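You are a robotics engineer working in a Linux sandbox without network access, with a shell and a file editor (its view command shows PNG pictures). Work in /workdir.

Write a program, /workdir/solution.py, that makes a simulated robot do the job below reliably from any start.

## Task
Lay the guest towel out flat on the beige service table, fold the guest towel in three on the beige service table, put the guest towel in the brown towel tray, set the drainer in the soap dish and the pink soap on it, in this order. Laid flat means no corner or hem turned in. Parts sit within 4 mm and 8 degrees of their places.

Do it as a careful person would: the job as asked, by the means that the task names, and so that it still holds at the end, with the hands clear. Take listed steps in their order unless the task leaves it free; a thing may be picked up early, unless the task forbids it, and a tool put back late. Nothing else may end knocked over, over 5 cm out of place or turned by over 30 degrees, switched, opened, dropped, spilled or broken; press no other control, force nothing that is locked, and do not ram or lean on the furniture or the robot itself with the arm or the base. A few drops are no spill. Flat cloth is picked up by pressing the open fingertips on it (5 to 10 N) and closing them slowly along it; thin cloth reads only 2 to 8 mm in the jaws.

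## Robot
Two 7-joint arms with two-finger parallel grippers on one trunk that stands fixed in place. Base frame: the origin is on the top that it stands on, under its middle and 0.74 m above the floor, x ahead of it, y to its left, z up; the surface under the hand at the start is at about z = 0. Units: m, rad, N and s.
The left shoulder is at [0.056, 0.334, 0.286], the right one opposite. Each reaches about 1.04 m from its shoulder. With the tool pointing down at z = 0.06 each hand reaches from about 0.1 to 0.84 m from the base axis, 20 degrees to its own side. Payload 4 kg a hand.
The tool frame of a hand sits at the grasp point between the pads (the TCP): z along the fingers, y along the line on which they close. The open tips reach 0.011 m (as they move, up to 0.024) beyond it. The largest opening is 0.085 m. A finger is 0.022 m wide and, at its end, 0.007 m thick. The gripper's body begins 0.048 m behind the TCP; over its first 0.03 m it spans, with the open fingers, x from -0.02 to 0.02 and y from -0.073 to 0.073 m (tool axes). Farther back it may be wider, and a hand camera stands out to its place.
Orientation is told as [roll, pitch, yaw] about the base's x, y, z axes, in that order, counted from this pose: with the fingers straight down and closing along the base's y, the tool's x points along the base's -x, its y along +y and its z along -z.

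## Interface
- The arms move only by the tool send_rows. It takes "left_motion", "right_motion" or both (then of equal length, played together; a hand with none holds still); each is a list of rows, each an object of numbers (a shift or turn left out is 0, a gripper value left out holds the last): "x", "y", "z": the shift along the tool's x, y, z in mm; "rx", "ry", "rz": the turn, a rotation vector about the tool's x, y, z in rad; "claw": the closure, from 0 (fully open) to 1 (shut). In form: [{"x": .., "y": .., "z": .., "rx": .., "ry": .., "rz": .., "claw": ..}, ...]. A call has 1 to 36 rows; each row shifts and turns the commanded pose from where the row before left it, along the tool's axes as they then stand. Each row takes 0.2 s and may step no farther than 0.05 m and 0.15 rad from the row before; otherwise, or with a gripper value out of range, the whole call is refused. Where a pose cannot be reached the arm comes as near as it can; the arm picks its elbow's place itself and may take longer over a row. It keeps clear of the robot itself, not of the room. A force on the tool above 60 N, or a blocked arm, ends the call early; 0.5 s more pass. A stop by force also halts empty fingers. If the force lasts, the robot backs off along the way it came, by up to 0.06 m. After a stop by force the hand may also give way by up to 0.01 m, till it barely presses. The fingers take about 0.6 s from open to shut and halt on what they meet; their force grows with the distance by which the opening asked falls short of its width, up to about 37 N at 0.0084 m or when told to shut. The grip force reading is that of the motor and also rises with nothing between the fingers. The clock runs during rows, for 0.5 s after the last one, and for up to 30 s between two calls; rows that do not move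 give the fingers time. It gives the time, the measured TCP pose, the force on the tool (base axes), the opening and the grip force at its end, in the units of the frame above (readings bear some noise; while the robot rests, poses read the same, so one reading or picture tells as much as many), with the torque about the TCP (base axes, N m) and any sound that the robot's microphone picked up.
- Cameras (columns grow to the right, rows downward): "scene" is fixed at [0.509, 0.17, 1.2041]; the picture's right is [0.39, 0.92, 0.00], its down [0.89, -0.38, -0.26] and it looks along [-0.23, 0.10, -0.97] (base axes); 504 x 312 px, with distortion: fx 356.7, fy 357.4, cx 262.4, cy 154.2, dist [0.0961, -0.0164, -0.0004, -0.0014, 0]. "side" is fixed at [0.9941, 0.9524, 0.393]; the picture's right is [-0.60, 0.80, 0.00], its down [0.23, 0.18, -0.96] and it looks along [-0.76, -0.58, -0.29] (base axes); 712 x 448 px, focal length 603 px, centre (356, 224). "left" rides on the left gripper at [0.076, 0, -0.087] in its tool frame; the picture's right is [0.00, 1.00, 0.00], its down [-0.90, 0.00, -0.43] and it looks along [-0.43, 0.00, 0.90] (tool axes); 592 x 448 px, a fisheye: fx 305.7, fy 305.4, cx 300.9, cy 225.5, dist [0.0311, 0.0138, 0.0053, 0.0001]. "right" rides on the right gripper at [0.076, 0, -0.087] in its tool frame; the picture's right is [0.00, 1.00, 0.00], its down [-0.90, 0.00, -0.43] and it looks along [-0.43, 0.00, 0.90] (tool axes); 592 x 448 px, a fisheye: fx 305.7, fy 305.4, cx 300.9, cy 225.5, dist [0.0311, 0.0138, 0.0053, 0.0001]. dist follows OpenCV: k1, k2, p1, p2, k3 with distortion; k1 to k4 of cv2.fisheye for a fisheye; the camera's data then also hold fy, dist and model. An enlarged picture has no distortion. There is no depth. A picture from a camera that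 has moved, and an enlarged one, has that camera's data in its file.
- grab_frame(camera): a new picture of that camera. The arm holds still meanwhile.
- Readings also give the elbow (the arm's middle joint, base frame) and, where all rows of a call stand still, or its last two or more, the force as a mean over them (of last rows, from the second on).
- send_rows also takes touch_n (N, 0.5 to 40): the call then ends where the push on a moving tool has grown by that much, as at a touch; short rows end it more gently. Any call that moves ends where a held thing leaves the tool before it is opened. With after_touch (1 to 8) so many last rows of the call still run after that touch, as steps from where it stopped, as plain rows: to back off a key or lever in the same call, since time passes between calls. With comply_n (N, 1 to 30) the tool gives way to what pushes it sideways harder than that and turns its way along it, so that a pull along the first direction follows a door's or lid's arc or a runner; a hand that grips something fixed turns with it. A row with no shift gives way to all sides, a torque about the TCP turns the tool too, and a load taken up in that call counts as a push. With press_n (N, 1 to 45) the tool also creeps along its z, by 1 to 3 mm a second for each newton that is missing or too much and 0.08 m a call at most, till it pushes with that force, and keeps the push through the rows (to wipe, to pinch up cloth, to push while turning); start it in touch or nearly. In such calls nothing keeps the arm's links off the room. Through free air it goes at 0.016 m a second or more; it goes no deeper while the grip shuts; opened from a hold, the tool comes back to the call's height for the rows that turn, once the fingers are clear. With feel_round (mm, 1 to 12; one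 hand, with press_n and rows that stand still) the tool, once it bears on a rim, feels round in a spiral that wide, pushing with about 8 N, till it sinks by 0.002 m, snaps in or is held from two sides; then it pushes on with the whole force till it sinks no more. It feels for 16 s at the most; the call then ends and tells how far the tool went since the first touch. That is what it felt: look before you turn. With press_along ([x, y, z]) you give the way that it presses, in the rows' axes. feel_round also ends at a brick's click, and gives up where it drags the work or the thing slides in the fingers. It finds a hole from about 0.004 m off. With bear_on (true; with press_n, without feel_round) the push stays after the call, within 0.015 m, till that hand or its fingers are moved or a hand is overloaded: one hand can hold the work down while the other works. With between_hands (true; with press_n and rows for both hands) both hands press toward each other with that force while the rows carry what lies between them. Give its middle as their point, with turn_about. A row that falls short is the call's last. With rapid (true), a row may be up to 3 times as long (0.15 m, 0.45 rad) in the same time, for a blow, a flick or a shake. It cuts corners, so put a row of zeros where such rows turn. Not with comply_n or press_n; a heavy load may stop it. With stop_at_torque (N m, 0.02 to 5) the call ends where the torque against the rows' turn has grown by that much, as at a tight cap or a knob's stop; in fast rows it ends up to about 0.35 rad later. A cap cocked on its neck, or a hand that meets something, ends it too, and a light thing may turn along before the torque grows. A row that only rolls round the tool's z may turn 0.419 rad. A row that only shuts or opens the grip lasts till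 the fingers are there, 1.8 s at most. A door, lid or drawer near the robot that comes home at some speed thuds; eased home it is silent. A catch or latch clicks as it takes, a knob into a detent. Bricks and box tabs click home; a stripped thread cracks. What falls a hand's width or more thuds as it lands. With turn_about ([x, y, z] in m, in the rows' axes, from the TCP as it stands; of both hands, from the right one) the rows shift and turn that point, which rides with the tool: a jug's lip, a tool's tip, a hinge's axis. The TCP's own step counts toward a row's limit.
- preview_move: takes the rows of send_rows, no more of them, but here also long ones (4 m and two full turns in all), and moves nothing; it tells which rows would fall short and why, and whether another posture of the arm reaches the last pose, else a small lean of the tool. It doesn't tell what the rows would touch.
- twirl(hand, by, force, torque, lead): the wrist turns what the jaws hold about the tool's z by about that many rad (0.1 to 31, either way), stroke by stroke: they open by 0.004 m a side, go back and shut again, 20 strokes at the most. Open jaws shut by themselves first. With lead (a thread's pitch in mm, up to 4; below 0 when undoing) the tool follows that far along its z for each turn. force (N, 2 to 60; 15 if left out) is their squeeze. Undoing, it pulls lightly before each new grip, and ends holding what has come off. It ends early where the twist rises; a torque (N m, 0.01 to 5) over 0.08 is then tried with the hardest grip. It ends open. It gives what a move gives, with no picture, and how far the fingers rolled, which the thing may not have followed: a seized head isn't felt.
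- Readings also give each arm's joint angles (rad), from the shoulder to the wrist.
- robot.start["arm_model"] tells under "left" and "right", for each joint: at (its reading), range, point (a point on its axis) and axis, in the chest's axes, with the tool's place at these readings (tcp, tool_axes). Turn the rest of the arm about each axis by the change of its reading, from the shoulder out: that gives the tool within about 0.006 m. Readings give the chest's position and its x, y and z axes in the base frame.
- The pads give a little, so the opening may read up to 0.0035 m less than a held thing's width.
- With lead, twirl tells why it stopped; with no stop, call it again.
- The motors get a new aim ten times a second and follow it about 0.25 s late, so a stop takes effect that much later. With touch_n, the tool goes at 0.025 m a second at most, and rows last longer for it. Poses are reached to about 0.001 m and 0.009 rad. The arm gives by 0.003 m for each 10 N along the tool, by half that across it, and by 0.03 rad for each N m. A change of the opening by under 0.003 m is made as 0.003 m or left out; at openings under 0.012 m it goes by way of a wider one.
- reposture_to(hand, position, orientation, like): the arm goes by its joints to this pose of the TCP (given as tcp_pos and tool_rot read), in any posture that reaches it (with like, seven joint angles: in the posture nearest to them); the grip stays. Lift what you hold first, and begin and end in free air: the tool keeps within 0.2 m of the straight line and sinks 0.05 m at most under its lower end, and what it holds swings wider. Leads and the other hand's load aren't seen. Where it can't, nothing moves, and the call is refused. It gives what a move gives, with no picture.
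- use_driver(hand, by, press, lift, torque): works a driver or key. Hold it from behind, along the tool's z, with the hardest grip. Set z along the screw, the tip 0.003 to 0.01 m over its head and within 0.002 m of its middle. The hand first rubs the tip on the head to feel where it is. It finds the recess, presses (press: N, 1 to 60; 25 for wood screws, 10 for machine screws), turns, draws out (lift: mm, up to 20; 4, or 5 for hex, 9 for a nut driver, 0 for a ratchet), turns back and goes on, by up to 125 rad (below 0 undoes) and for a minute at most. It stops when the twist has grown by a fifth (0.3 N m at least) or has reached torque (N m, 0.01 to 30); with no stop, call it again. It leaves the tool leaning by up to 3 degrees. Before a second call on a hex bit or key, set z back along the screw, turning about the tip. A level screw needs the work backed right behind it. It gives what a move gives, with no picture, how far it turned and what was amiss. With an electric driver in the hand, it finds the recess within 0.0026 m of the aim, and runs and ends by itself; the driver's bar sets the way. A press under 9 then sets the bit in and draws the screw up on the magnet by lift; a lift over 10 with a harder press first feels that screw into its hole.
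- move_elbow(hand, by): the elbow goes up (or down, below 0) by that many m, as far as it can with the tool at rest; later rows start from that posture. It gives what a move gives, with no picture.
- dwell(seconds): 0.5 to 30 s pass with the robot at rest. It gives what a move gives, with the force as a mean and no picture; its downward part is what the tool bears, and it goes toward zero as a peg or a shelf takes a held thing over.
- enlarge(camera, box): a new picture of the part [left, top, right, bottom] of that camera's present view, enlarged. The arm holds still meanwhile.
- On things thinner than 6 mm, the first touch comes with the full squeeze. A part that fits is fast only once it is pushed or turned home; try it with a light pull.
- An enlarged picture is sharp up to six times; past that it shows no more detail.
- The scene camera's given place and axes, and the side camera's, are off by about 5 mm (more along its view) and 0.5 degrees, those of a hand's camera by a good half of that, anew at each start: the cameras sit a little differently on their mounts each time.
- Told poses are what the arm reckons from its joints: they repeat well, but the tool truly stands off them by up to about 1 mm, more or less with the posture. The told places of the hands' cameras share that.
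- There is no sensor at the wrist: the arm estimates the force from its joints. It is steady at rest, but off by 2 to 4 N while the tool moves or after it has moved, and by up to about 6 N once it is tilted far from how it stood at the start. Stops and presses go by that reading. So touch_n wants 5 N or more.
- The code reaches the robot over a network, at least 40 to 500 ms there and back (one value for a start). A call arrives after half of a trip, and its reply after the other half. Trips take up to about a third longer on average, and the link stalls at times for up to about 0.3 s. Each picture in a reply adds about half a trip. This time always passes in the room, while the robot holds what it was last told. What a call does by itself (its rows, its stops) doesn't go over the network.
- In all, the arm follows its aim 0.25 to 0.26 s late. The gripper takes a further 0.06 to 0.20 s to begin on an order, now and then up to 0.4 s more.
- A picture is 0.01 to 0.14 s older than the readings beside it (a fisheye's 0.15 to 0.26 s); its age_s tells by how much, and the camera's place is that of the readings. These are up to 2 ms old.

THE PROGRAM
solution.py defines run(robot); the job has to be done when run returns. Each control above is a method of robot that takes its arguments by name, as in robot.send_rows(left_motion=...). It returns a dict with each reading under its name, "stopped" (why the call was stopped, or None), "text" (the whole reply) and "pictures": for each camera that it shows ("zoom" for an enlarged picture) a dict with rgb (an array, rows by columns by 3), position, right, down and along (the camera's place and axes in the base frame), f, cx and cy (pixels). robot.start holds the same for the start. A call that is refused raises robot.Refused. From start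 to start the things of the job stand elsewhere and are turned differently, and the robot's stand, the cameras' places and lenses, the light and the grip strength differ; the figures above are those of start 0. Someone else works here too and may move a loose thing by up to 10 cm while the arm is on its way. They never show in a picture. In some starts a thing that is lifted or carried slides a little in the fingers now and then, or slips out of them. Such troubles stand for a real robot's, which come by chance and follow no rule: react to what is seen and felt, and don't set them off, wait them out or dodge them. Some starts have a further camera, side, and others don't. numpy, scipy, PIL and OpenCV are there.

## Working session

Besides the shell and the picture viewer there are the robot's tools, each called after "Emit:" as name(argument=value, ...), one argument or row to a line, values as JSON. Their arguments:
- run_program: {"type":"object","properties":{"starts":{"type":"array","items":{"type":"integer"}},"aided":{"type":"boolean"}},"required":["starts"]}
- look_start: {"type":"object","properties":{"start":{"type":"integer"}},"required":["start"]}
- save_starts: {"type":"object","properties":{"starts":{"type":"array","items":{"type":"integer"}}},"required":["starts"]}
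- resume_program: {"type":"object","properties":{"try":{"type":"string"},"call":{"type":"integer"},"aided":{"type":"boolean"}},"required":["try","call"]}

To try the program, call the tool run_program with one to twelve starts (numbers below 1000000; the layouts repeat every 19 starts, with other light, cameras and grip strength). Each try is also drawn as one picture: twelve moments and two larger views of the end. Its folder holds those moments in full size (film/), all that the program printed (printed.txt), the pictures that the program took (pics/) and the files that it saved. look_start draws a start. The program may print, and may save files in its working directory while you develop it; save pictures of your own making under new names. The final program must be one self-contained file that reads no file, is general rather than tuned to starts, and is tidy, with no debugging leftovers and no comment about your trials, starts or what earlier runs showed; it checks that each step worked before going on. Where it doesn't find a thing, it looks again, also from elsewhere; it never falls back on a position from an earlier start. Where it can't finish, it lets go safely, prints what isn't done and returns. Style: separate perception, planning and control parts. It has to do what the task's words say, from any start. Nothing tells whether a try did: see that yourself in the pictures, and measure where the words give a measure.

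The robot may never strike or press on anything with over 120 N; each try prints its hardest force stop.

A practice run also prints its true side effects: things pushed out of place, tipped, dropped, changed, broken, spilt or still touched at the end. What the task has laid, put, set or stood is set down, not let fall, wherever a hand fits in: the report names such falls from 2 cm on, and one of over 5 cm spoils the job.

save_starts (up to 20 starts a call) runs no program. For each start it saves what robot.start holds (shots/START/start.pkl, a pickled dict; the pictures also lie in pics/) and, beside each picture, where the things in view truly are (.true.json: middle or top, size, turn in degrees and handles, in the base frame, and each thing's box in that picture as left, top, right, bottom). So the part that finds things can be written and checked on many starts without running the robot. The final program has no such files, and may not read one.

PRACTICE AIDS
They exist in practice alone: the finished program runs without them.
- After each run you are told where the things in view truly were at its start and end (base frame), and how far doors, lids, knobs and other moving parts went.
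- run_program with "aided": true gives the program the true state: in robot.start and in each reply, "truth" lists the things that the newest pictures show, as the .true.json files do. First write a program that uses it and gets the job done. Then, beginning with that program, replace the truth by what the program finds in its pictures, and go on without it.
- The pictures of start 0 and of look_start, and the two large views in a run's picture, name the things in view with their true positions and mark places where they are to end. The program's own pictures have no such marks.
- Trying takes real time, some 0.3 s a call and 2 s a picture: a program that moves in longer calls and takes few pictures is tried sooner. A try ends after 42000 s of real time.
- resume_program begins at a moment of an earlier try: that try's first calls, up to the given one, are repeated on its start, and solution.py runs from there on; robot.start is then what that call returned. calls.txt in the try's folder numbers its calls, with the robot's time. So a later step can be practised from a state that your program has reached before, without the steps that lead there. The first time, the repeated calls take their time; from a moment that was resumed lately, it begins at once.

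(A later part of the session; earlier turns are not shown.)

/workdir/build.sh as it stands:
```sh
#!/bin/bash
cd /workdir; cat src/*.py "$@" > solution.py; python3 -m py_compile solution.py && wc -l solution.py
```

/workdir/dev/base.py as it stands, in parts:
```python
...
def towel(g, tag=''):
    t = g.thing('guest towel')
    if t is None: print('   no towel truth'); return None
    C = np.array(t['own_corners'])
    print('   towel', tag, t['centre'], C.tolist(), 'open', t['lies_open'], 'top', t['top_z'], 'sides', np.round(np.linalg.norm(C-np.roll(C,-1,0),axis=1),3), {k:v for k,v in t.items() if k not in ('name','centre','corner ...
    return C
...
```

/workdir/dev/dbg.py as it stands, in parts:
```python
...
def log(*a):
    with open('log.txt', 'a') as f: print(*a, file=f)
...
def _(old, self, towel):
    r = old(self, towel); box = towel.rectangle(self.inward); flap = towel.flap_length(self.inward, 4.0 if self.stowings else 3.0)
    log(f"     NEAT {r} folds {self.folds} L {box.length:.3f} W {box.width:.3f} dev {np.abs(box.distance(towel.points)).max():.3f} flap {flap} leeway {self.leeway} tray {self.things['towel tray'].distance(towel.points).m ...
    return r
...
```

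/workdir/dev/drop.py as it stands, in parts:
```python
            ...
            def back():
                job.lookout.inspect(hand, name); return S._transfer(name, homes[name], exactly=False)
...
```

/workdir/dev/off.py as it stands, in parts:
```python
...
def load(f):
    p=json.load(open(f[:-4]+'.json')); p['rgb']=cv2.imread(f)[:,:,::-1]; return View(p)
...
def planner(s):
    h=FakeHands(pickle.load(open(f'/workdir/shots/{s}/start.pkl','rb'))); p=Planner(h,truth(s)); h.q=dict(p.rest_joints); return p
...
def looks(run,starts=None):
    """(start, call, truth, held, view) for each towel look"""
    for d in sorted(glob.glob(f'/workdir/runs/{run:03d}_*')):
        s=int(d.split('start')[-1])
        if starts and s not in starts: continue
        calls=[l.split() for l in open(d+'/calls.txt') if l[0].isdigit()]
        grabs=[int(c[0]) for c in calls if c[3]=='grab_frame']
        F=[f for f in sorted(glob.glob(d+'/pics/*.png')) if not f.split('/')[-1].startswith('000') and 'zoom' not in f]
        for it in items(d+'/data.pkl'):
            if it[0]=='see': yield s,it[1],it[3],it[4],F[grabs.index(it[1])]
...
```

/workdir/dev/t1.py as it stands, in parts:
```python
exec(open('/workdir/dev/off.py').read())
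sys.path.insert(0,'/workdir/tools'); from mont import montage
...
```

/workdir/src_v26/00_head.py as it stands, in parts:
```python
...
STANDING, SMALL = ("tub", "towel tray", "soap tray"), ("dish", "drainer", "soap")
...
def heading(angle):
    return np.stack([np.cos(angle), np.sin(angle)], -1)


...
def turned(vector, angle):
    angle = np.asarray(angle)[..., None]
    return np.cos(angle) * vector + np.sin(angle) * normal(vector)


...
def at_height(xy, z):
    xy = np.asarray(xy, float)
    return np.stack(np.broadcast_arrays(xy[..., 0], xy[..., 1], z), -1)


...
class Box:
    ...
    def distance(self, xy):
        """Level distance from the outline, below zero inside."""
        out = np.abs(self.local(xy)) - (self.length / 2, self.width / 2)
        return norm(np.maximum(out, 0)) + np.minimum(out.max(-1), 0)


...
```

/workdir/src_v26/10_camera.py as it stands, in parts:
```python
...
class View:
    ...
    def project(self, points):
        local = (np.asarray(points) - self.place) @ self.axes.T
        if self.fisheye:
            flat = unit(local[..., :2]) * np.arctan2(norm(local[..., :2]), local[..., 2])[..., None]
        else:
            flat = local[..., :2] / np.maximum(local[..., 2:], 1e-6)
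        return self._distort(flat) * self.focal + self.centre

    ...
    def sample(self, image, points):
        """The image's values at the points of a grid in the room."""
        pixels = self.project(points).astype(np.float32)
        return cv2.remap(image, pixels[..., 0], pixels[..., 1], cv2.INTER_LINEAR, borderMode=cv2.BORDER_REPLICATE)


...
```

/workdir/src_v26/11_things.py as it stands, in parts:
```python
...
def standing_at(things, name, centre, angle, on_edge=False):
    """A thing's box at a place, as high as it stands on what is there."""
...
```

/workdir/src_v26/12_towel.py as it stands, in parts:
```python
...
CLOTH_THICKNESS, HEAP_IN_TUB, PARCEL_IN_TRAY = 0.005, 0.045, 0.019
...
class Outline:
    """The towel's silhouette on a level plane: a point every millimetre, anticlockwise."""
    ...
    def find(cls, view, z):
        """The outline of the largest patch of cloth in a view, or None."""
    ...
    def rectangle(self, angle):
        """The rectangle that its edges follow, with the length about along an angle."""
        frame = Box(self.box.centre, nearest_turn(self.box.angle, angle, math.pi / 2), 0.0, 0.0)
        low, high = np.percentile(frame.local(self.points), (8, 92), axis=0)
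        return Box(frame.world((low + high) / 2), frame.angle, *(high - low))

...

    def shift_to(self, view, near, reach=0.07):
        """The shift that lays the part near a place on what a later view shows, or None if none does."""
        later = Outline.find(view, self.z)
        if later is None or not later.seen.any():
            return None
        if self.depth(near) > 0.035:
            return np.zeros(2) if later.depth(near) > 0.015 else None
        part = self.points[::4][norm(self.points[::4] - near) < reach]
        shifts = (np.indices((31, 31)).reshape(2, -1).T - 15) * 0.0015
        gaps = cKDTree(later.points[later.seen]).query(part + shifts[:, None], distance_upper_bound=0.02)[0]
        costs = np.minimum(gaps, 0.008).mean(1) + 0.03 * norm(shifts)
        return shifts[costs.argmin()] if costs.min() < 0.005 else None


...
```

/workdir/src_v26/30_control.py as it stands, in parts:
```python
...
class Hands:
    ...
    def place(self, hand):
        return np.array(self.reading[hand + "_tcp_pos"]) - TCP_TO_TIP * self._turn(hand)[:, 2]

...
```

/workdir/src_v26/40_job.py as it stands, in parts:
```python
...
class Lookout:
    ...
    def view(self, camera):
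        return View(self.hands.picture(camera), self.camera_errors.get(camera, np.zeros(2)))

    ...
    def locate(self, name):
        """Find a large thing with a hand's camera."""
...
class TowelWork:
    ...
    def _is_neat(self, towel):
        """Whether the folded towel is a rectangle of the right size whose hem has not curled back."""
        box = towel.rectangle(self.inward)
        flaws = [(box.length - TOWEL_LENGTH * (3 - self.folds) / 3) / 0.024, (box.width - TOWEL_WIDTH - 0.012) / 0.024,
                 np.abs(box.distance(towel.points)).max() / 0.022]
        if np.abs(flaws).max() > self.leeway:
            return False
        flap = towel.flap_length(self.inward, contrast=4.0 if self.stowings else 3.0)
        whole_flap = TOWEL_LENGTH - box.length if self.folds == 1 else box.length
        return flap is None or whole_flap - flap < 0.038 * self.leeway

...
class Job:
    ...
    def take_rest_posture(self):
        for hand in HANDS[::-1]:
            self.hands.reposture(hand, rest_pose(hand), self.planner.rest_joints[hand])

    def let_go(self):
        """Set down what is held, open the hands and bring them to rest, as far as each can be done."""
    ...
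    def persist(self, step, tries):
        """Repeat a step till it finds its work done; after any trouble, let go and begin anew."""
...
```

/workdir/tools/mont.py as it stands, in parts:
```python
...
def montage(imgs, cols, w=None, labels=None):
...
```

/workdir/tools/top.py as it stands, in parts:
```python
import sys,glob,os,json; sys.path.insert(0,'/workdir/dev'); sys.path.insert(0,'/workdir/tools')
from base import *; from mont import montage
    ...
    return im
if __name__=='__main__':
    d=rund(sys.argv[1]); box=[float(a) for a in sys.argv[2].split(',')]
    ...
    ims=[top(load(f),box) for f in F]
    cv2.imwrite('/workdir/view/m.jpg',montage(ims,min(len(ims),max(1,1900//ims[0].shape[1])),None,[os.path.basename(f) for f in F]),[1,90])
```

View /workdir/view/a.jpg

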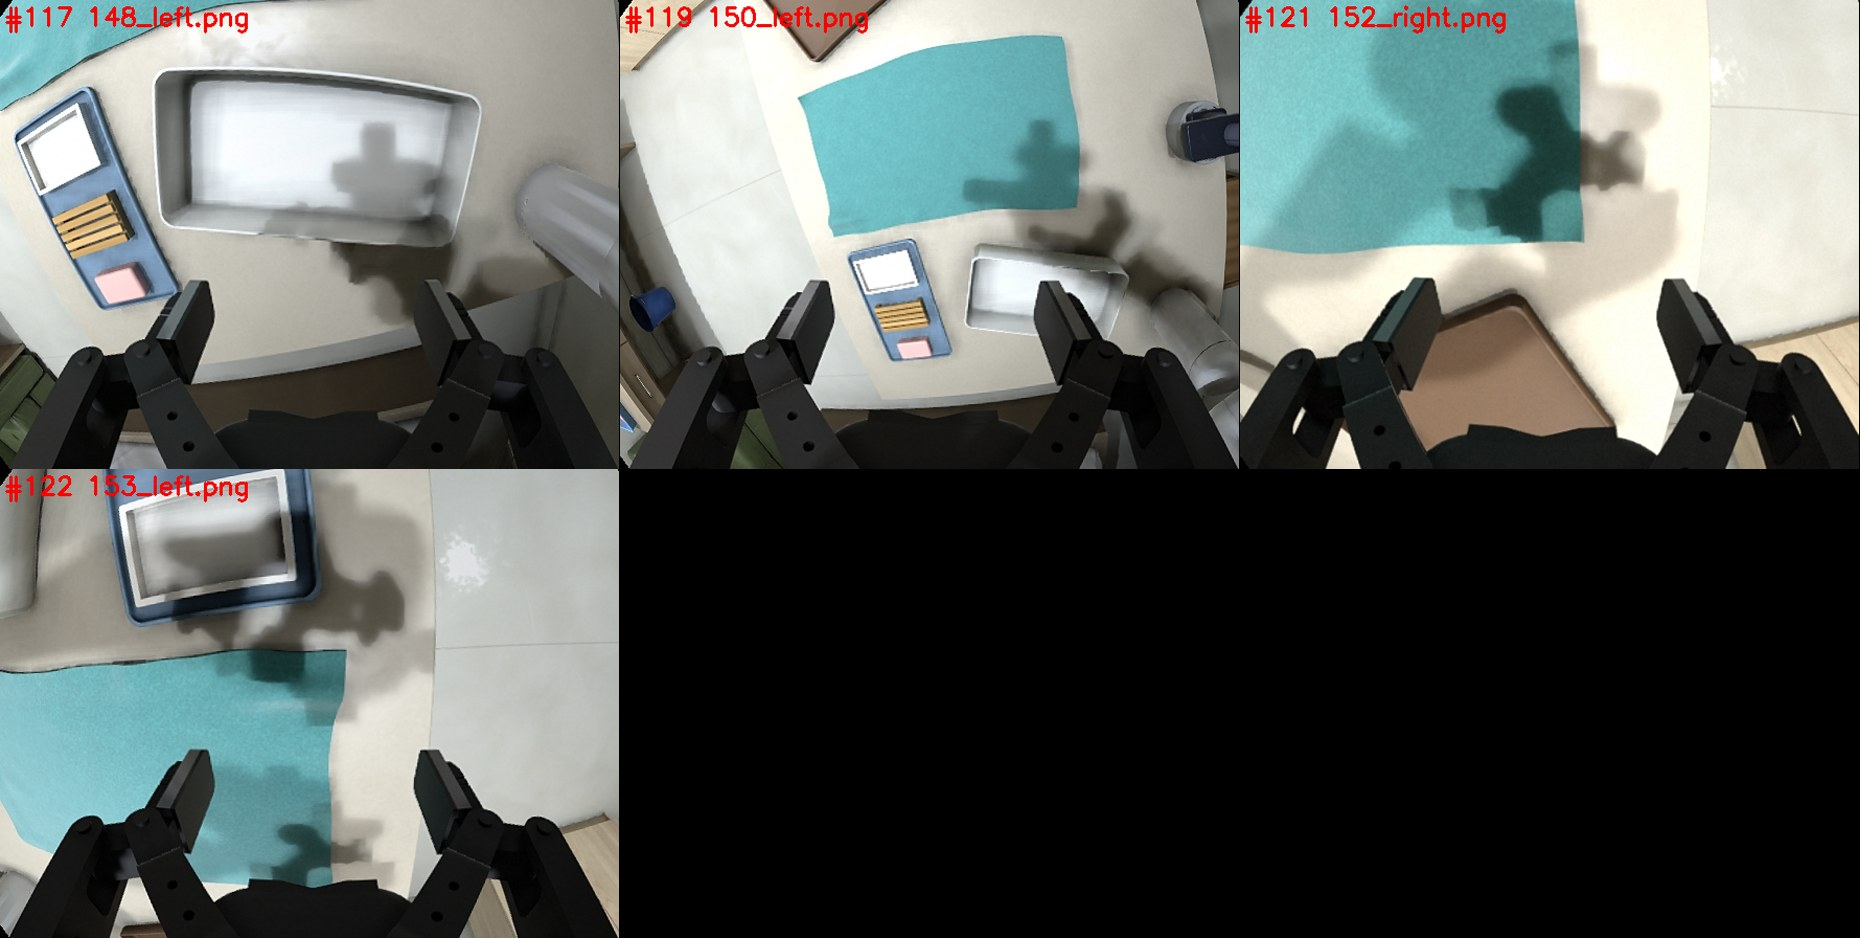

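View /workdir/view/b.jpg

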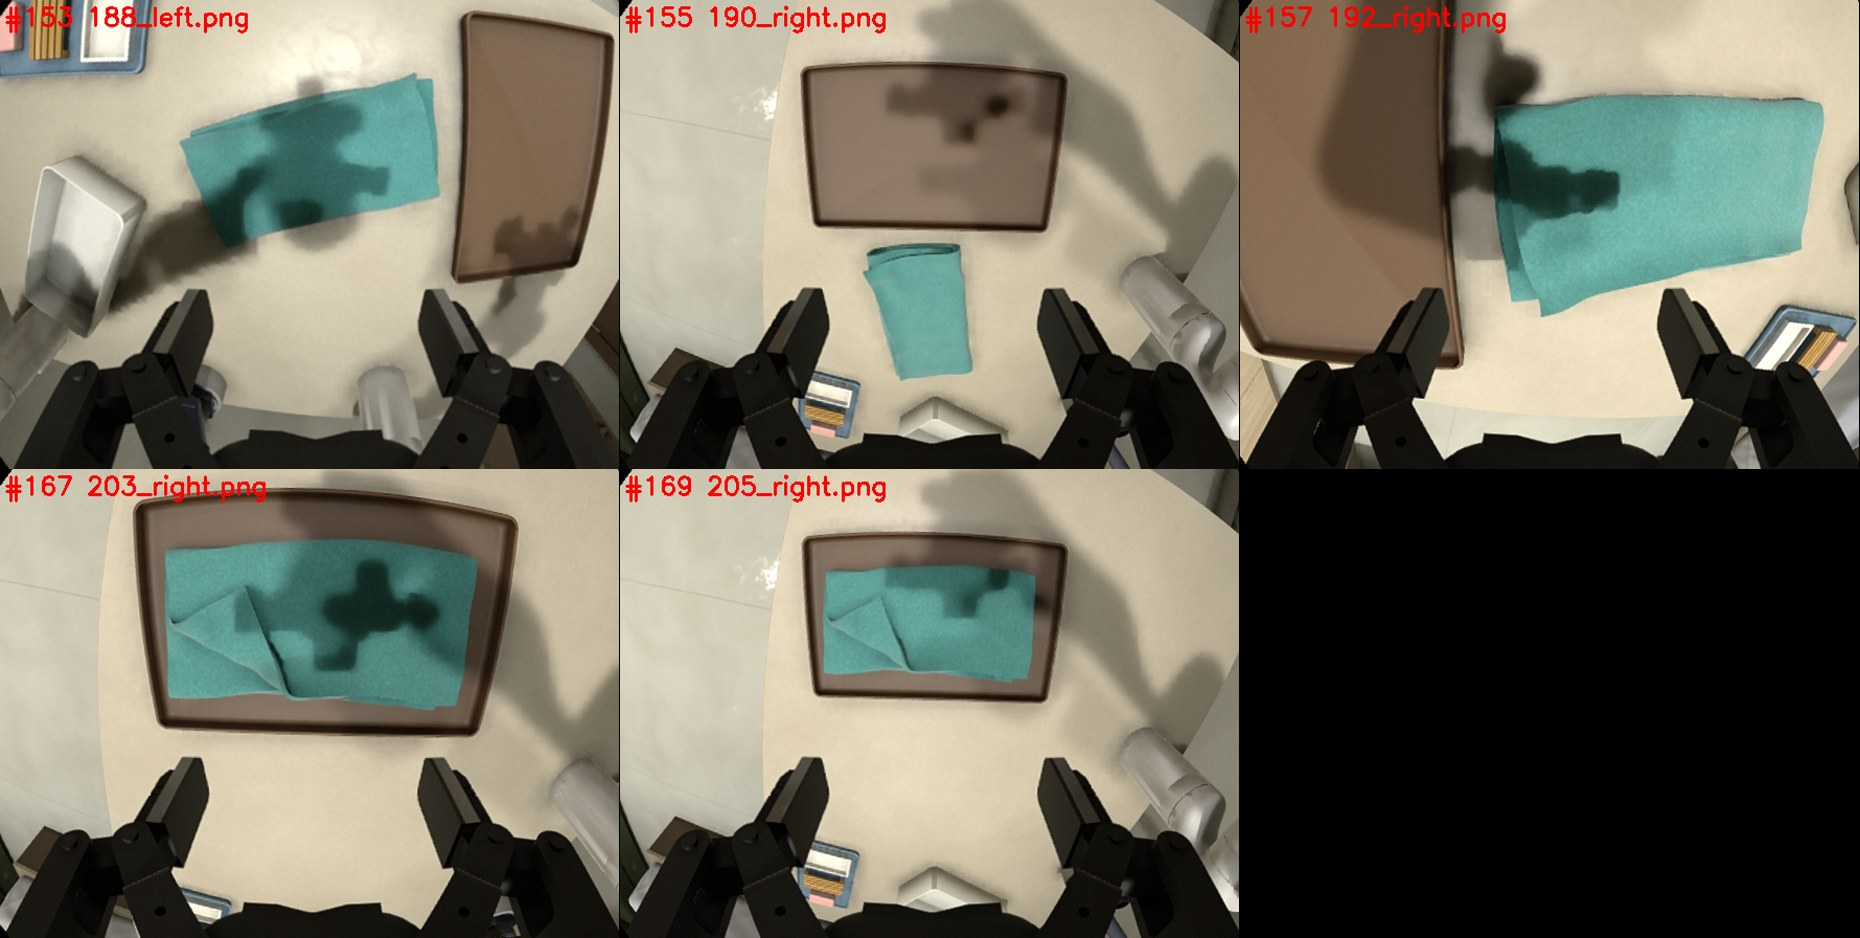

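```bash
cd /workdir; for r in 025 026 027 028 036; do echo $r $(ls runs/${r}_*/pics/*.png 2>/dev/null | wc -l); done; cat dev/off.py; cat src/10_camera.py; cat > dev/collect.py <<'E'
exec(open('/workdir/dev/off.py').read())
import pickle
out=[]
for d in sorted(glob.glob('/workdir/runs/0[23]*_start10*')):
    F=[f for f in sorted(glob.glob(d+'/pics/*.png'),key=lambda f:int(f.split('/')[-1].split('_')[0])) if not f.split('/')[-1].startswith('000') and 'scene' not in f]
    seen_flat=False
    for f in F:
        v=load(f)
        if v.place[2]<0.27: continue
        o=Outline.find(v,0.012)
        if o is None or not o.seen.all(): continue
        fill=o.area/(o.box.length*o.box.width)
        if 0.26<o.box.length<0.33 and 0.135<o.box.width<0.18 and fill>0.84 and int(f.split('/')[-1].split('_')[0])>60: out.append(('parcel',f))
        elif 0.29<o.box.length<0.34 and 0.27<o.box.width<0.31 and fill>0.86: out.append(('half',f))
pickle.dump(out,open('/workdir/dev/parcels.pkl','wb')); print(len(out), sum(k=='parcel' for k,_ in out))
E
timeout 570 python3 dev/collect.py
```

```text
025 0
026 0
027 0
028 0
036 850
import glob,json,sys,time,pickle
src=''.join(open(f).read() for f in sorted(glob.glob('/workdir/src/*.py'))); exec(compile(src,'sol','exec'))
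np.set_printoptions(precision=3,suppress=True,linewidth=170)
def load(f):
    p=json.load(open(f[:-4]+'.json')); p['rgb']=cv2.imread(f)[:,:,::-1]; return View(p)
def boxes_from(T):
    out={}
    for t in T:
        n=t['name']
        if n=='laundry tub': out['tub']=Box(np.array(t['centre'][:2]),math.radians(t['yaw']-90),0.26,0.135,0.065)
        if n=='towel tray': out['towel tray']=Box(np.array(t['top'][:2]),math.radians(t['yaw']-90),0.35,0.23,0.022)
        if n=='soap tray': out['soap tray']=Box(np.array(t['centre'][:2]),math.radians(t['yaw']),0.26,0.14,0.012)
        for a,b in (('soap dish','dish'),('soap drainer','drainer'),('guest soap','soap')):
            if n==a: out[b]=Box(np.array(t['centre'][:2]),math.radians(t['yaw']),*SIZES[b][:2],t.get('foot_top_z',[0,0.004+SIZES[b][2]])[1])
    return out
def truth(s):
    B=boxes_from([t for f in glob.glob(f'/workdir/shots/{s}/pics/*.true.json') for t in json.load(open(f))['things']])
    if 'dish' not in B:
        d,q=B['drainer'],B['soap']; B['dish']=Box(d.centre+0.094*unit(d.centre-q.centre),d.angle,0.11,0.07,0.02)
    return B
class FakeHands:
    def __init__(s,start):
        s.robot=type('R',(),{'start':start}); s.aim={h:rest_pose(h) for h in HANDS}; s.q={}
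    def joints(s,h): return s.q[h]
def planner(s):
    h=FakeHands(pickle.load(open(f'/workdir/shots/{s}/start.pkl','rb'))); p=Planner(h,truth(s)); h.q=dict(p.rest_joints); return p
def outline_of(corners):
    P=ring(corners,0.001)
    if cross(P,np.roll(P,-1,0)).sum()<0: P=P[::-1]
    return Outline(P,0.005,type('V',(),{'shows':staticmethod(lambda p: np.ones(len(p),bool))}))
def items(f):
    with open(f,'rb') as h:
        while True:
            try: yield pickle.load(h)
            except EOFError: return
def looks(run,starts=None):
    """(start, call, truth, held, view) for each towel look"""
    for d in sorted(glob.glob(f'/workdir/runs/{run:03d}_*')):
        s=int(d.split('start')[-1])
        if starts and s not in starts: continue
        calls=[l.split() for l in open(d+'/calls.txt') if l[0].isdigit()]
        grabs=[int(c[0]) for c in calls if c[3]=='grab_frame']
        F=[f for f in sorted(glob.glob(d+'/pics/*.png')) if not f.split('/')[-1].startswith('000') and 'zoom' not in f]
        for it in items(d+'/data.pkl'):
            if it[0]=='see': yield s,it[1],it[3],it[4],F[grabs.index(it[1])]
def finds(run,starts=None):
    """(start, call, name, shape, reach, true boxes, file) for each find_box"""
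    for d in sorted(glob.glob(f'/workdir/runs/{run:03d}_*')):
        s=int(d.split('start')[-1])
        if starts and s not in starts: continue
        calls=[l.split() for l in open(d+'/calls.txt') if l[0].isdigit()]
        grabs=[int(c[0]) for c in calls if c[3]=='grab_frame']
        F=[f for f in sorted(glob.glob(d+'/pics/*.png')) if not f.split('/')[-1].startswith('000') and 'zoom' not in f]
        for it in items(d+'/data.pkl'):
            if it[0]=='find':
                n=it[2]; yield s,it[1],n,Box(it[3][0],it[3][1],*SIZES[n][:2],it[3][2]),it[4],boxes_from(it[5].values()),F[grabs.index(it[1])]


# ======================================================================================
# Perception: cameras
# ======================================================================================

def clear_of_fingers(x, y):
    """Whether a hand camera's picture point, in focal lengths, is clear of the open fingers."""
    finger = (np.abs(x) > 0.30) & (y > 0.10 + 0.7 * np.maximum(np.abs(x) - 0.47, 0))
    return ~finger & (y < 0.5)


class View:
    """A picture with the geometry of its camera."""

    def __init__(self, picture, error=(0.0, 0.0)):
        self.rgb = np.asarray(picture["rgb"])[..., :3].astype(np.float32)
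        left, _, right = np.linalg.svd(np.array([picture[k] for k in ("right", "down", "along")], float))
        self.axes = left @ right
        self.place = np.array(picture["position"], float) - error @ self.axes[:2]
        self.focal = np.array([picture["f"], picture.get("fy") or picture["f"]], float)
        self.centre = np.array([picture["cx"], picture["cy"]], float)
        self.size = np.array(self.rgb.shape[1::-1])
        self.fisheye = picture.get("model") == "fisheye"
        self.bend = np.zeros(5) if picture.get("dist") is None else np.array(picture["dist"], float)

    def _distort(self, flat):
        square = np.minimum((flat ** 2).sum(-1, keepdims=True), 3.0)
        if self.fisheye:
            return flat * np.polyval([*self.bend[3::-1], 1], square)
        k1, k2, p1, p2, k3 = self.bend
        skew = np.array([p2, p1])
        return flat * (np.polyval([k3, k2, k1, 1], square) + 2 * (flat @ skew)[..., None]) + square * skew

    def project(self, points):
        local = (np.asarray(points) - self.place) @ self.axes.T
        if self.fisheye:
            flat = unit(local[..., :2]) * np.arctan2(norm(local[..., :2]), local[..., 2])[..., None]
        else:
            flat = local[..., :2] / np.maximum(local[..., 2:], 1e-6)
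        return self._distort(flat) * self.focal + self.centre

    def on_plane(self, pixels, z):
        """Where the pixels' rays meet the level plane at that height."""
        flat = seen = (np.asarray(pixels, float) - self.centre) / self.focal
        for _ in range(12):
            flat = flat + 0.8 * (seen - self._distort(flat))
        if self.fisheye:
            flat = unit(flat) * np.tan(np.minimum(norm(flat), 1.5))[..., None]
        rays = at_height(flat, 1.0) @ self.axes
        return self.place[XY] + rays[..., XY] * ((z - self.place[Z]) / np.minimum(rays[..., Z], -0.05))[..., None]

    def usable(self, pixels, border=3):
        inside = ((pixels >= border) & (pixels <= self.size - 1 - border)).all(-1)
        flat = (pixels - self.centre) / self.focal
        return inside & clear_of_fingers(flat[..., 0], flat[..., 1]) if self.fisheye else inside

    def shows(self, points):
        return self.usable(self.project(points))

    def sample(self, image, points):
        """The image's values at the points of a grid in the room."""
        pixels = self.project(points).astype(np.float32)
        return cv2.remap(image, pixels[..., 0], pixels[..., 1], cv2.INTER_LINEAR, borderMode=cv2.BORDER_REPLICATE)


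def camera_error(views, boxes):
    """How far a camera's told place is off, to its right and down, from two looks at one box."""
    slides = []
    for view, box in zip(views, boxes):
        sight = at_height(box.centre, box.top) - view.place
        slides.append(view.axes[:2, XY] - np.outer(view.axes[:2, Z], sight[XY] / sight[Z]))
    return np.linalg.solve((slides[0] - slides[1]).T, boxes[0].centre - boxes[1].centre)
81 66
```

```bash
cd /workdir; cat > dev/crease.py <<'E'
exec(open('/workdir/dev/off.py').read())
sys.path.insert(0,'/workdir/tools'); from mont import montage
def crease(o, margin=0.03, length=41, side=4):
    box=o.rectangle(o.box.angle); half=160
    local=0.001*np.moveaxis(np.mgrid[-half:half+1,-half:half+1],0,-1)
    logs=np.log(cv2.GaussianBlur(o.view.rgb[...,1:].mean(-1),(0,0),0.7)+6)
    best=(0,None); allm=[]
    for a in np.arange(0,math.pi,math.pi/24):
        grid=box.centre+turned(local,a)
        plan=ndimage.uniform_filter1d(o.view.sample(logs,at_height(grid,o.z+CLOTH_THICKNESS)),9,axis=0)
        dip=np.minimum(np.roll(plan,side,1),np.roll(plan,-side,1))-plan
        dip=ndimage.maximum_filter1d(dip,3,axis=1)
        dip[box.distance(grid)>-margin]=-0.02
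        m=ndimage.percentile_filter(dip[::3],25,size=(length//3,1))
        i=np.unravel_index(m.argmax(),m.shape); allm.append(m.max())
        if m.max()>best[0]: best=(m.max(),grid[::3][i],a)
    return best
if __name__=='__main__':
    rows=[]
    for kind,f in pickle.load(open('/workdir/dev/parcels.pkl','rb')):
        v=load(f); o=Outline.find(v,0.012)
        if v.place[2]>0.47 and kind=='parcel': continue
        t=time.time(); b=crease(o); 
        im=cv2.imread(f); 
        p=v.project(at_height(np.array([b[1]-0.02*heading(b[2]),b[1]+0.02*heading(b[2])]),0.017)).astype(int)
        for q in p: cv2.circle(im,tuple(map(int,q)),3,(0,0,255),1)
        c=v.project(at_height(o.centre,0.01)).astype(int); x=np.clip(c[0]-170,0,592-340); y=np.clip(c[1]-130,0,448-260); im=im[y:y+260,x:x+340].copy()
        name=f.split('start')[-1].replace('/pics/',' ')
        cv2.putText(im,f'{name[:9]} {b[0]:.3f}',(4,18),0,0.6,(0,0,255),2)
        rows.append((kind,b[0],name,v.place[2],im))
    for k in ('parcel','half'):
        R=sorted([r for r in rows if r[0]==k],key=lambda r:-r[1]); print(k,[(r[2][:8],round(float(r[1]),3),round(float(r[3]),2)) for r in R])
    R=sorted([r for r in rows if r[0]=='parcel'],key=lambda r:-r[1])[:15]
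    cv2.imwrite('/workdir/view/m.jpg',montage([r[4] for r in R],5,380),[1,90]); print(time.time()-t)
E
timeout 570 python3 dev/crease.py
```

```text
parcel [('1048 203', 0.692, 0.3), ('1048 205', 0.384, 0.44), ('1047 165', 0.074, 0.3), ('1045 280', 0.064, 0.37), ('1044 180', 0.06, 0.3), ('1046 286', 0.052, 0.37), ('1054 186', 0.05, 0.37), ('1052 228', 0.048, 0.3), ('1050 406', 0.044, 0.37), ('1051 203', 0.044, 0.44), ('1053 166', 0.043, 0.3), ('1047 149', 0.043, 0.37), ('1052 213', 0.042, 0.37), ('1051 201', 0.039, 0.3), ('1043 210', 0.035, 0.44), ('1053 168', 0.035, 0.44), ('1054 188', 0.032, 0.44), ('1048 188', 0.032, 0.37), ('1045 295', 0.031, 0.3), ('1049 185', 0.031, 0.37), ('1043 207', 0.028, 0.37), ('1045 297', 0.025, 0.44), ('1054 170', 0.021, 0.37), ('1046 270', 0.018, 0.37), ('1053 150', 0.017, 0.37), ('1044 183', 0.016, 0.44), ('1052 137', 0.016, 0.37), ('1044 165', 0.014, 0.44), ('1052 230', 0.014, 0.44), ('1051 186', 0.014, 0.37), ('1050 391', 0.013, 0.37), ('1047 167', 0.012, 0.44), ('1049 169', 0.011, 0.37), ('1044 167', 0.009, 0.44), ('1047 151', 0.009, 0.44), ('1048 190', 0.006, 0.44), ('1043 194', 0.006, 0.44), ('1052 215', 0.005, 0.44)]
half [('1051 169', 0.165, 0.44), ('1045 266', 0.129, 0.51), ('1044 151', 0.119, 0.44), ('1047 130', 0.076, 0.51), ('1052 157', 0.071, 0.44), ('1043 176', 0.07, 0.44), ('1049 081', 0.068, 0.44), ('1049 153', 0.063, 0.44), ('1054 156', 0.059, 0.51), ('1052 114', 0.055, 0.51), ('1052 196', 0.051, 0.51), ('1053 133', 0.047, 0.51), ('1050 378', 0.044, 0.51), ('1048 169', 0.042, 0.51), ('1046 249', 0.034, 0.51)]
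0.9470627307891846
```

View /workdir/view/m.jpg

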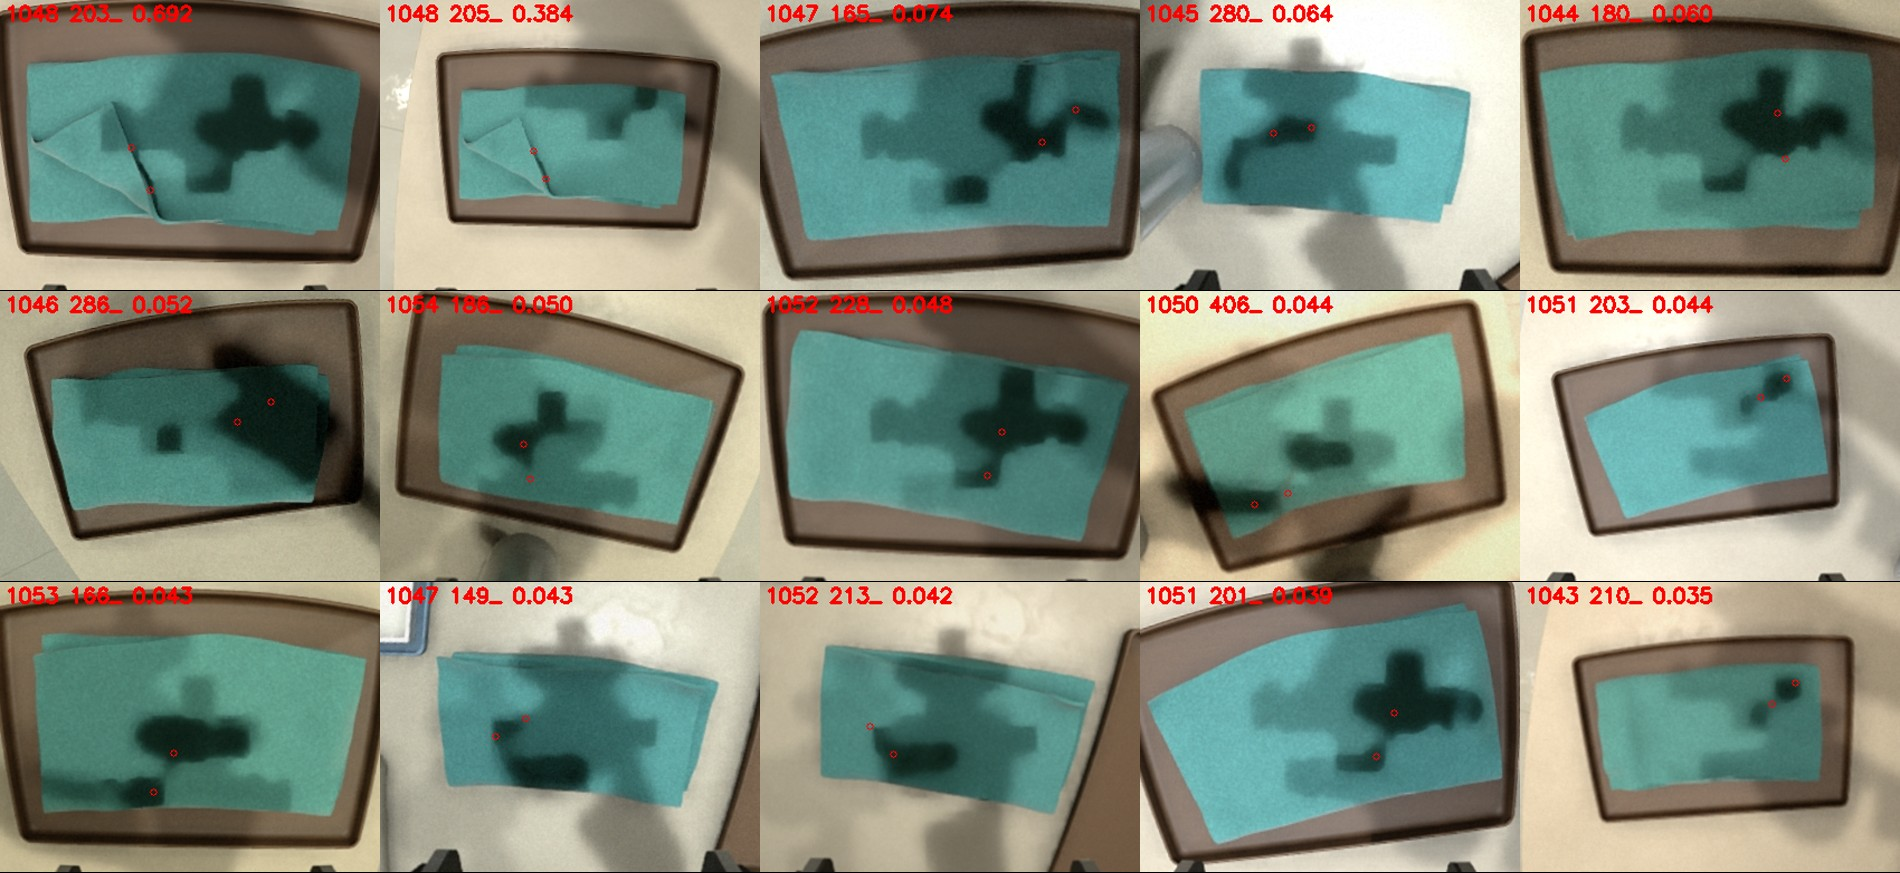

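```bash
cd /workdir; cat > dev/crease2.py <<'E'
exec(open('/workdir/dev/off.py').read())
def crease(o, margin, offset, side, length):
    box=o.rectangle(o.box.angle)
    local=np.stack(np.meshgrid(np.arange(-0.15,0.15,0.001),np.arange(-0.15,0.15,0.003)),-1)
    logs=np.log(cv2.GaussianBlur(o.view.rgb[...,1:].mean(-1),(0,0),0.7)+offset)
    best=0
    for a in np.arange(24)*math.pi/24:
        grid=box.centre+turned(local,a)
        plan=ndimage.uniform_filter1d(o.view.sample(logs,at_height(grid,o.z+CLOTH_THICKNESS)),3,axis=0)
        dip=np.minimum(np.roll(plan,side,1),np.roll(plan,-side,1))-plan
        dip=ndimage.maximum_filter1d(dip,3,axis=1)*(box.distance(grid)<-margin)
        best=max(best,ndimage.percentile_filter(dip,25,size=(length,1)).max())
    return best
O=[]
for kind,f in pickle.load(open('/workdir/dev/parcels.pkl','rb')):
    v=load(f)
    if v.place[2]>0.47 and kind=='parcel': continue
    O.append(('ear' if '1048/pics/20' in f else kind,Outline.find(v,0.012)))
for offset in (6,60):
  for side in (3,4):
    for length in (13,):
        S={}
        for k,o in O: S.setdefault(k,[]).append(round(float(crease(o,0.033,offset,side,length)),3))
        print(offset,side,length,'ear',S['ear'],'tidy',sorted(S['parcel'])[::-1][:4],'flat hems',np.percentile(S['half'],(0,25,50,75)),flush=True)
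E
timeout 570 python3 dev/crease2.py; cat dev/edge.py
```

```text
6 3 13 ear [0.524, 0.254] tidy [0.057, 0.049, 0.04, 0.037] flat hems [0.028 0.039 0.047 0.059]
6 4 13 ear [0.674, 0.347] tidy [0.068, 0.066, 0.058, 0.057] flat hems [0.039 0.048 0.062 0.076]
60 3 13 ear [0.3, 0.164] tidy [0.021, 0.02, 0.02, 0.017] flat hems [0.017 0.026 0.032 0.043]
60 4 13 ear [0.391, 0.239] tidy [0.036, 0.03, 0.027, 0.025] flat hems [0.025 0.033 0.042 0.053]
def run(robot):
    job = Job(robot); job.persist(job.survey, 3)
    S, things = job.soap, job.planner.things
    tray = things['soap tray']
    S.hand = hand = min(HANDS, key=lambda hand: norm(BASES[hand] - tray.centre))
    d = true_boxes()['dish']; things['dish'] = standing_at(things, 'dish', d.centre, d.angle)
    job.lookout.inspect(hand, 'drainer'); S.drainer_is_in = True
    ok = job.persist(S.step, 6); state(f'RESULT soap ok {ok}')
    job.let_go()
```

```bash
cd /workdir; python3 - <<'E'
p='src/12_towel.py'; s=open(p).read()
s=s.replace('''    def shift_to(self, view, near, reach=0.07):''','''    def crease_contrast(self, margin=0.033):
        """How dark the strongest thin, straight line is that lies well inside, as along a turned corner."""
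        box = self.rectangle(self.box.angle)
        local = np.stack(np.meshgrid(np.arange(-0.15, 0.15, 0.001), np.arange(-0.15, 0.15, 0.003)), -1)
        logs = np.log(cv2.GaussianBlur(self.view.rgb[..., 1:].mean(-1), (0, 0), 0.7) + 60)
        contrasts = []
        for angle in np.arange(24) * math.pi / 24:
            grid = box.centre + turned(local, angle)
            plan = ndimage.uniform_filter1d(self.view.sample(logs, at_height(grid, self.z + CLOTH_THICKNESS)), 3, 0)
            dips = ndimage.maximum_filter1d(np.minimum(np.roll(plan, 3, 1), np.roll(plan, -3, 1)) - plan, 3, 1)
            contrasts.append(ndimage.percentile_filter(dips * (box.distance(grid) < -margin), 25, size=(13, 1)).max())
        return max(contrasts)

    def shift_to(self, view, near, reach=0.07):''')
open(p,'w').write(s)
p='src/40_job.py'; s=open(p).read()
s=s.replace('''is a rectangle of the right size whose hem has not curled back."""''','''is a rectangle of the right size with no hem or corner turned back."""''')
s=s.replace('''        if np.abs(flaws).max() > self.leeway:
            return False
''','''        if np.abs(flaws).max() > self.leeway or self.folds == 2 and towel.crease_contrast() > 0.05 * self.leeway ** 2:
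            return False
''')
open(p,'w').write(s)
p='dev/dbg.py'; s=open(p).read()
s=s.replace("flap {flap} leeway","flap {flap} crease {towel.crease_contrast():.3f} leeway")
open(p,'w').write(s)
E
cat > dev/ear.py <<'E'
def run(robot):
    job = Job(robot); things = job.planner.things
    things['tub'] = standing_at(things, 'tub', np.array([0.261, 0.179]), math.radians(-26))
    job.take_rest_posture()
    for name in STANDING[1:]: job.lookout.locate(name)
    W = job.towel; tray = things['towel tray']
    W.folds, W.stowings, W.region, W.inward = 2, 1, tray, math.radians(105 + 180)
    print('towel', job.persist(W.step, 40)); job.let_go()
E
./build.sh dev/dbg.py dev/ear.py; grep -E "^16[3-7] " runs/036_start1048/calls.txt
```

```text
2080 solution.py
163 475.5 s send_rows
164 477.2 s send_rows
165 479.6 s send_rows
166 482.6 s send_rows
167 483.1 s grab_frame
```

Emit:
resume_program(
  try="036_start1048",
  call=166,
  aided=true,
)

```text
start 1048: the program ran to its end; ended at 1317 s after 273 calls; force stops 0; side effects: none; picture: runs/037_start1048/film.png
truly, at the start (base frame, m): guest towel middle [0.264, 0.175, 0.024], its own corners [[0.352, 0.087, 0.007], [0.383, 0.188, 0.007], [0.196, 0.279, 0.024], [0.125, 0.176, 0.048]], 27% lying open; beige service table top [0.33, -0.15, 0.0], turned 90.0 degrees; towel tray top [0.495, -0.434, 0.004], turned 105.0 degrees; soap drainer middle [0.58, 0.214, 0.014], turned 180.0 degrees; guest soap middle [0.58, 0.294, 0.015], turned 180.0 degrees; soap tray middle [0.58, 0.2, 0.006], turned 90.0 degrees; laundry tub middle [0.264, 0.177, 0.033], turned 64.0 degrees; soap dish middle [0.58, 0.12, 0.012], turned 180.0 degrees
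truly, at the end (base frame, m): guest towel middle [0.492, -0.431, 0.013], its own corners [[0.335, -0.398, 0.03], [0.601, -0.338, 0.029], [0.637, -0.451, 0.013], [0.37, -0.516, 0.016]], 36% lying open; beige service table top [0.33, -0.15, 0.0], turned 90.0 degrees; towel tray top [0.494, -0.435, 0.004], turned 104.0 degrees; soap drainer middle [0.58, 0.214, 0.014], turned 180.0 degrees; guest soap middle [0.58, 0.294, 0.015], turned 180.0 degrees; brown towel tray middle [0.494, -0.435, 0.011], turned 104.0 degrees; laundry tub middle [0.261, 0.179, 0.033], turned 64.0 degrees; soap tray middle [0.58, 0.2, 0.006], turned 90.0 degrees
The fold is untidy; laying the towel out again.
towel True
```

```bash
cd /workdir; ./build.sh; uptime; nproc; grep -E "^\[|NEAT|  > |LETGO" runs/037_start1048/log.txt | cut -c1-190; stat -c '%y %n' runs/037_start1048/{solution.py,log.txt,calls.txt} runs/037_start1048/top_0{0,1}.jpg; for s in runs/036_*; do echo $s $(stat -c '%y' $s/pics/000_scene.png | cut -c12-19) $(stat -c '%y' $s/calls.txt | cut -c12-19); done
```

```text
1946 solution.py
 22:27:11 up  9:48,  0 users,  load average: 0.00, 0.00, 0.00
2
[10] t=504.5 wall=4679 folds 2 area 0.0413 box 0.294x0.155 open 0.36 top 0.041 sides [0.233 0.079 0.274 0.12 ] cz [0.023 0.023 0.013 0.015]  
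     NEAT False folds 2 L 0.152 W 0.286 dev 0.011 flap None crease 0.274 leeway 1.0 tray -0.020
  > _spread [10]
[28] t=574.7 wall=5353 folds 0 area 0.0463 box 0.296x0.233 open 0.39 top 0.034 sides [0.262 0.12  0.24  0.104] cz [0.012 0.015 0.025 0.009]  
  > _spread [28]
[52] t=657.3 wall=6293 folds 0 area 0.0643 box 0.289x0.269 open 0.56 top 0.044 sides [0.259 0.105 0.228 0.154] cz [0.008 0.009 0.008 0.023]  
  > _spread [52]
[72] t=721.6 wall=7089 folds 0 area 0.0653 box 0.273x0.268 open 0.56 top 0.029 sides [0.256 0.132 0.266 0.111] cz [0.004 0.01  0.007 0.003]  
  > _spread [72]
[90] t=771.9 wall=7657 folds 0 area 0.0638 box 0.278x0.267 open 0.54 top 0.035 sides [0.212 0.099 0.21  0.13 ] cz [0.003 0.003 0.003 0.007]  
  > _spread [90]
[108] t=824.7 wall=8260 folds 0 area 0.0739 box 0.338x0.257 open 0.6 top 0.048 sides [0.218 0.192 0.137 0.234] cz [0.003 0.003 0.003 0.003]  
  > _spread [108]
[126] t=878.7 wall=8842 folds 0 area 0.0923 box 0.415x0.271 open 0.77 top 0.037 sides [0.201 0.24  0.181 0.351] cz [0.003 0.003 0.003 0.005]  
  > _spread [126]
[148] t=953.9 wall=9853 folds 0 area 0.0775 box 0.460x0.264 open 0.65 top 0.033 sides [0.147 0.365 0.196 0.307] cz [0.003 0.008 0.003 0.003]  
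  > _spread [148]
[168] t=1016.1 wall=10588 folds 0 area 0.1085 box 0.419x0.285 open 0.91 top 0.029 sides [0.274 0.421 0.258 0.401] cz [0.003 0.004 0.016 0.003]  
  > _spread [168]
[184] t=1068.0 wall=11154 folds 0 area 0.1180 box 0.443x0.281 open 1.0 top 0.018 sides [0.262 0.411 0.275 0.436] cz [0.003 0.003 0.005 0.003]  
  > _spread [184]
[206] t=1139.6 wall=11850 folds 0 area 0.1187 box 0.452x0.286 open 1.0 top 0.015 sides [0.271 0.448 0.274 0.432] cz [0.004 0.003 0.005 0.003]  
  > _spread [206]
[224] t=1196.4 wall=12346 folds 0 area 0.1211 box 0.455x0.284 open 1.0 top 0.007 sides [0.273 0.446 0.27  0.449] cz [0.003 0.003 0.003 0.003] FLAT {'tub': 0.095, 'towel tray': 0.015, 'soap t
  > _fold [224]
[239] t=1238.5 wall=12545 folds 1 area 0.0832 box 0.306x0.288 open 0.7 top 0.022 sides [0.276 0.171 0.271 0.176] cz [0.003 0.003 0.009 0.016]  
     NEAT True folds 1 L 0.302 W 0.282 dev 0.009 flap 0.1330000000000001 crease 0.023 leeway 1.2 tray 0.322
  > _fold [239]
[252] t=1269.7 wall=12753 folds 2 area 0.0440 box 0.300x0.156 open 0.37 top 0.036 sides [0.268 0.119 0.271 0.123] cz [0.024 0.036 0.009 0.013]  
     NEAT True folds 2 L 0.153 W 0.294 dev 0.005 flap None crease 0.007 leeway 1.2 tray 0.331
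  > _stow [254]
[266] t=1303.7 wall=13011 folds 2 area 0.0416 box 0.290x0.154 open 0.36 top 0.03 sides [0.273 0.12  0.275 0.124] cz [0.03  0.029 0.013 0.016]  
     NEAT True folds 2 L 0.149 W 0.284 dev 0.005 flap None crease 0.013 leeway 1.2 tray -0.024
LETGO [268] NoneType: None {'left': 0.0851, 'right': 0.0851}
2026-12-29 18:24:58.204559234 +0000 runs/037_start1048/solution.py
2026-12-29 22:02:20.147936348 +0000 runs/037_start1048/log.txt
1970-01-01 00:00:00.000000000 +0000 runs/037_start1048/calls.txt
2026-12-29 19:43:14.835468380 +0000 runs/037_start1048/top_00.jpg
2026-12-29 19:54:24.764363973 +0000 runs/037_start1048/top_01.jpg
runs/036_start1043 00:00:00 00:00:00
runs/036_start1044 00:00:00 00:00:00
runs/036_start1045 00:00:00 00:00:00
runs/036_start1046 00:00:00 00:00:00
runs/036_start1047 00:00:00 00:00:00
runs/036_start1048 00:00:00 00:00:00
runs/036_start1049 00:00:00 00:00:00
runs/036_start1050 00:00:00 00:00:00
runs/036_start1051 00:00:00 00:00:00
runs/036_start1052 00:00:00 00:00:00
runs/036_start1053 00:00:00 00:00:00
runs/036_start1054 00:00:00 00:00:00
```

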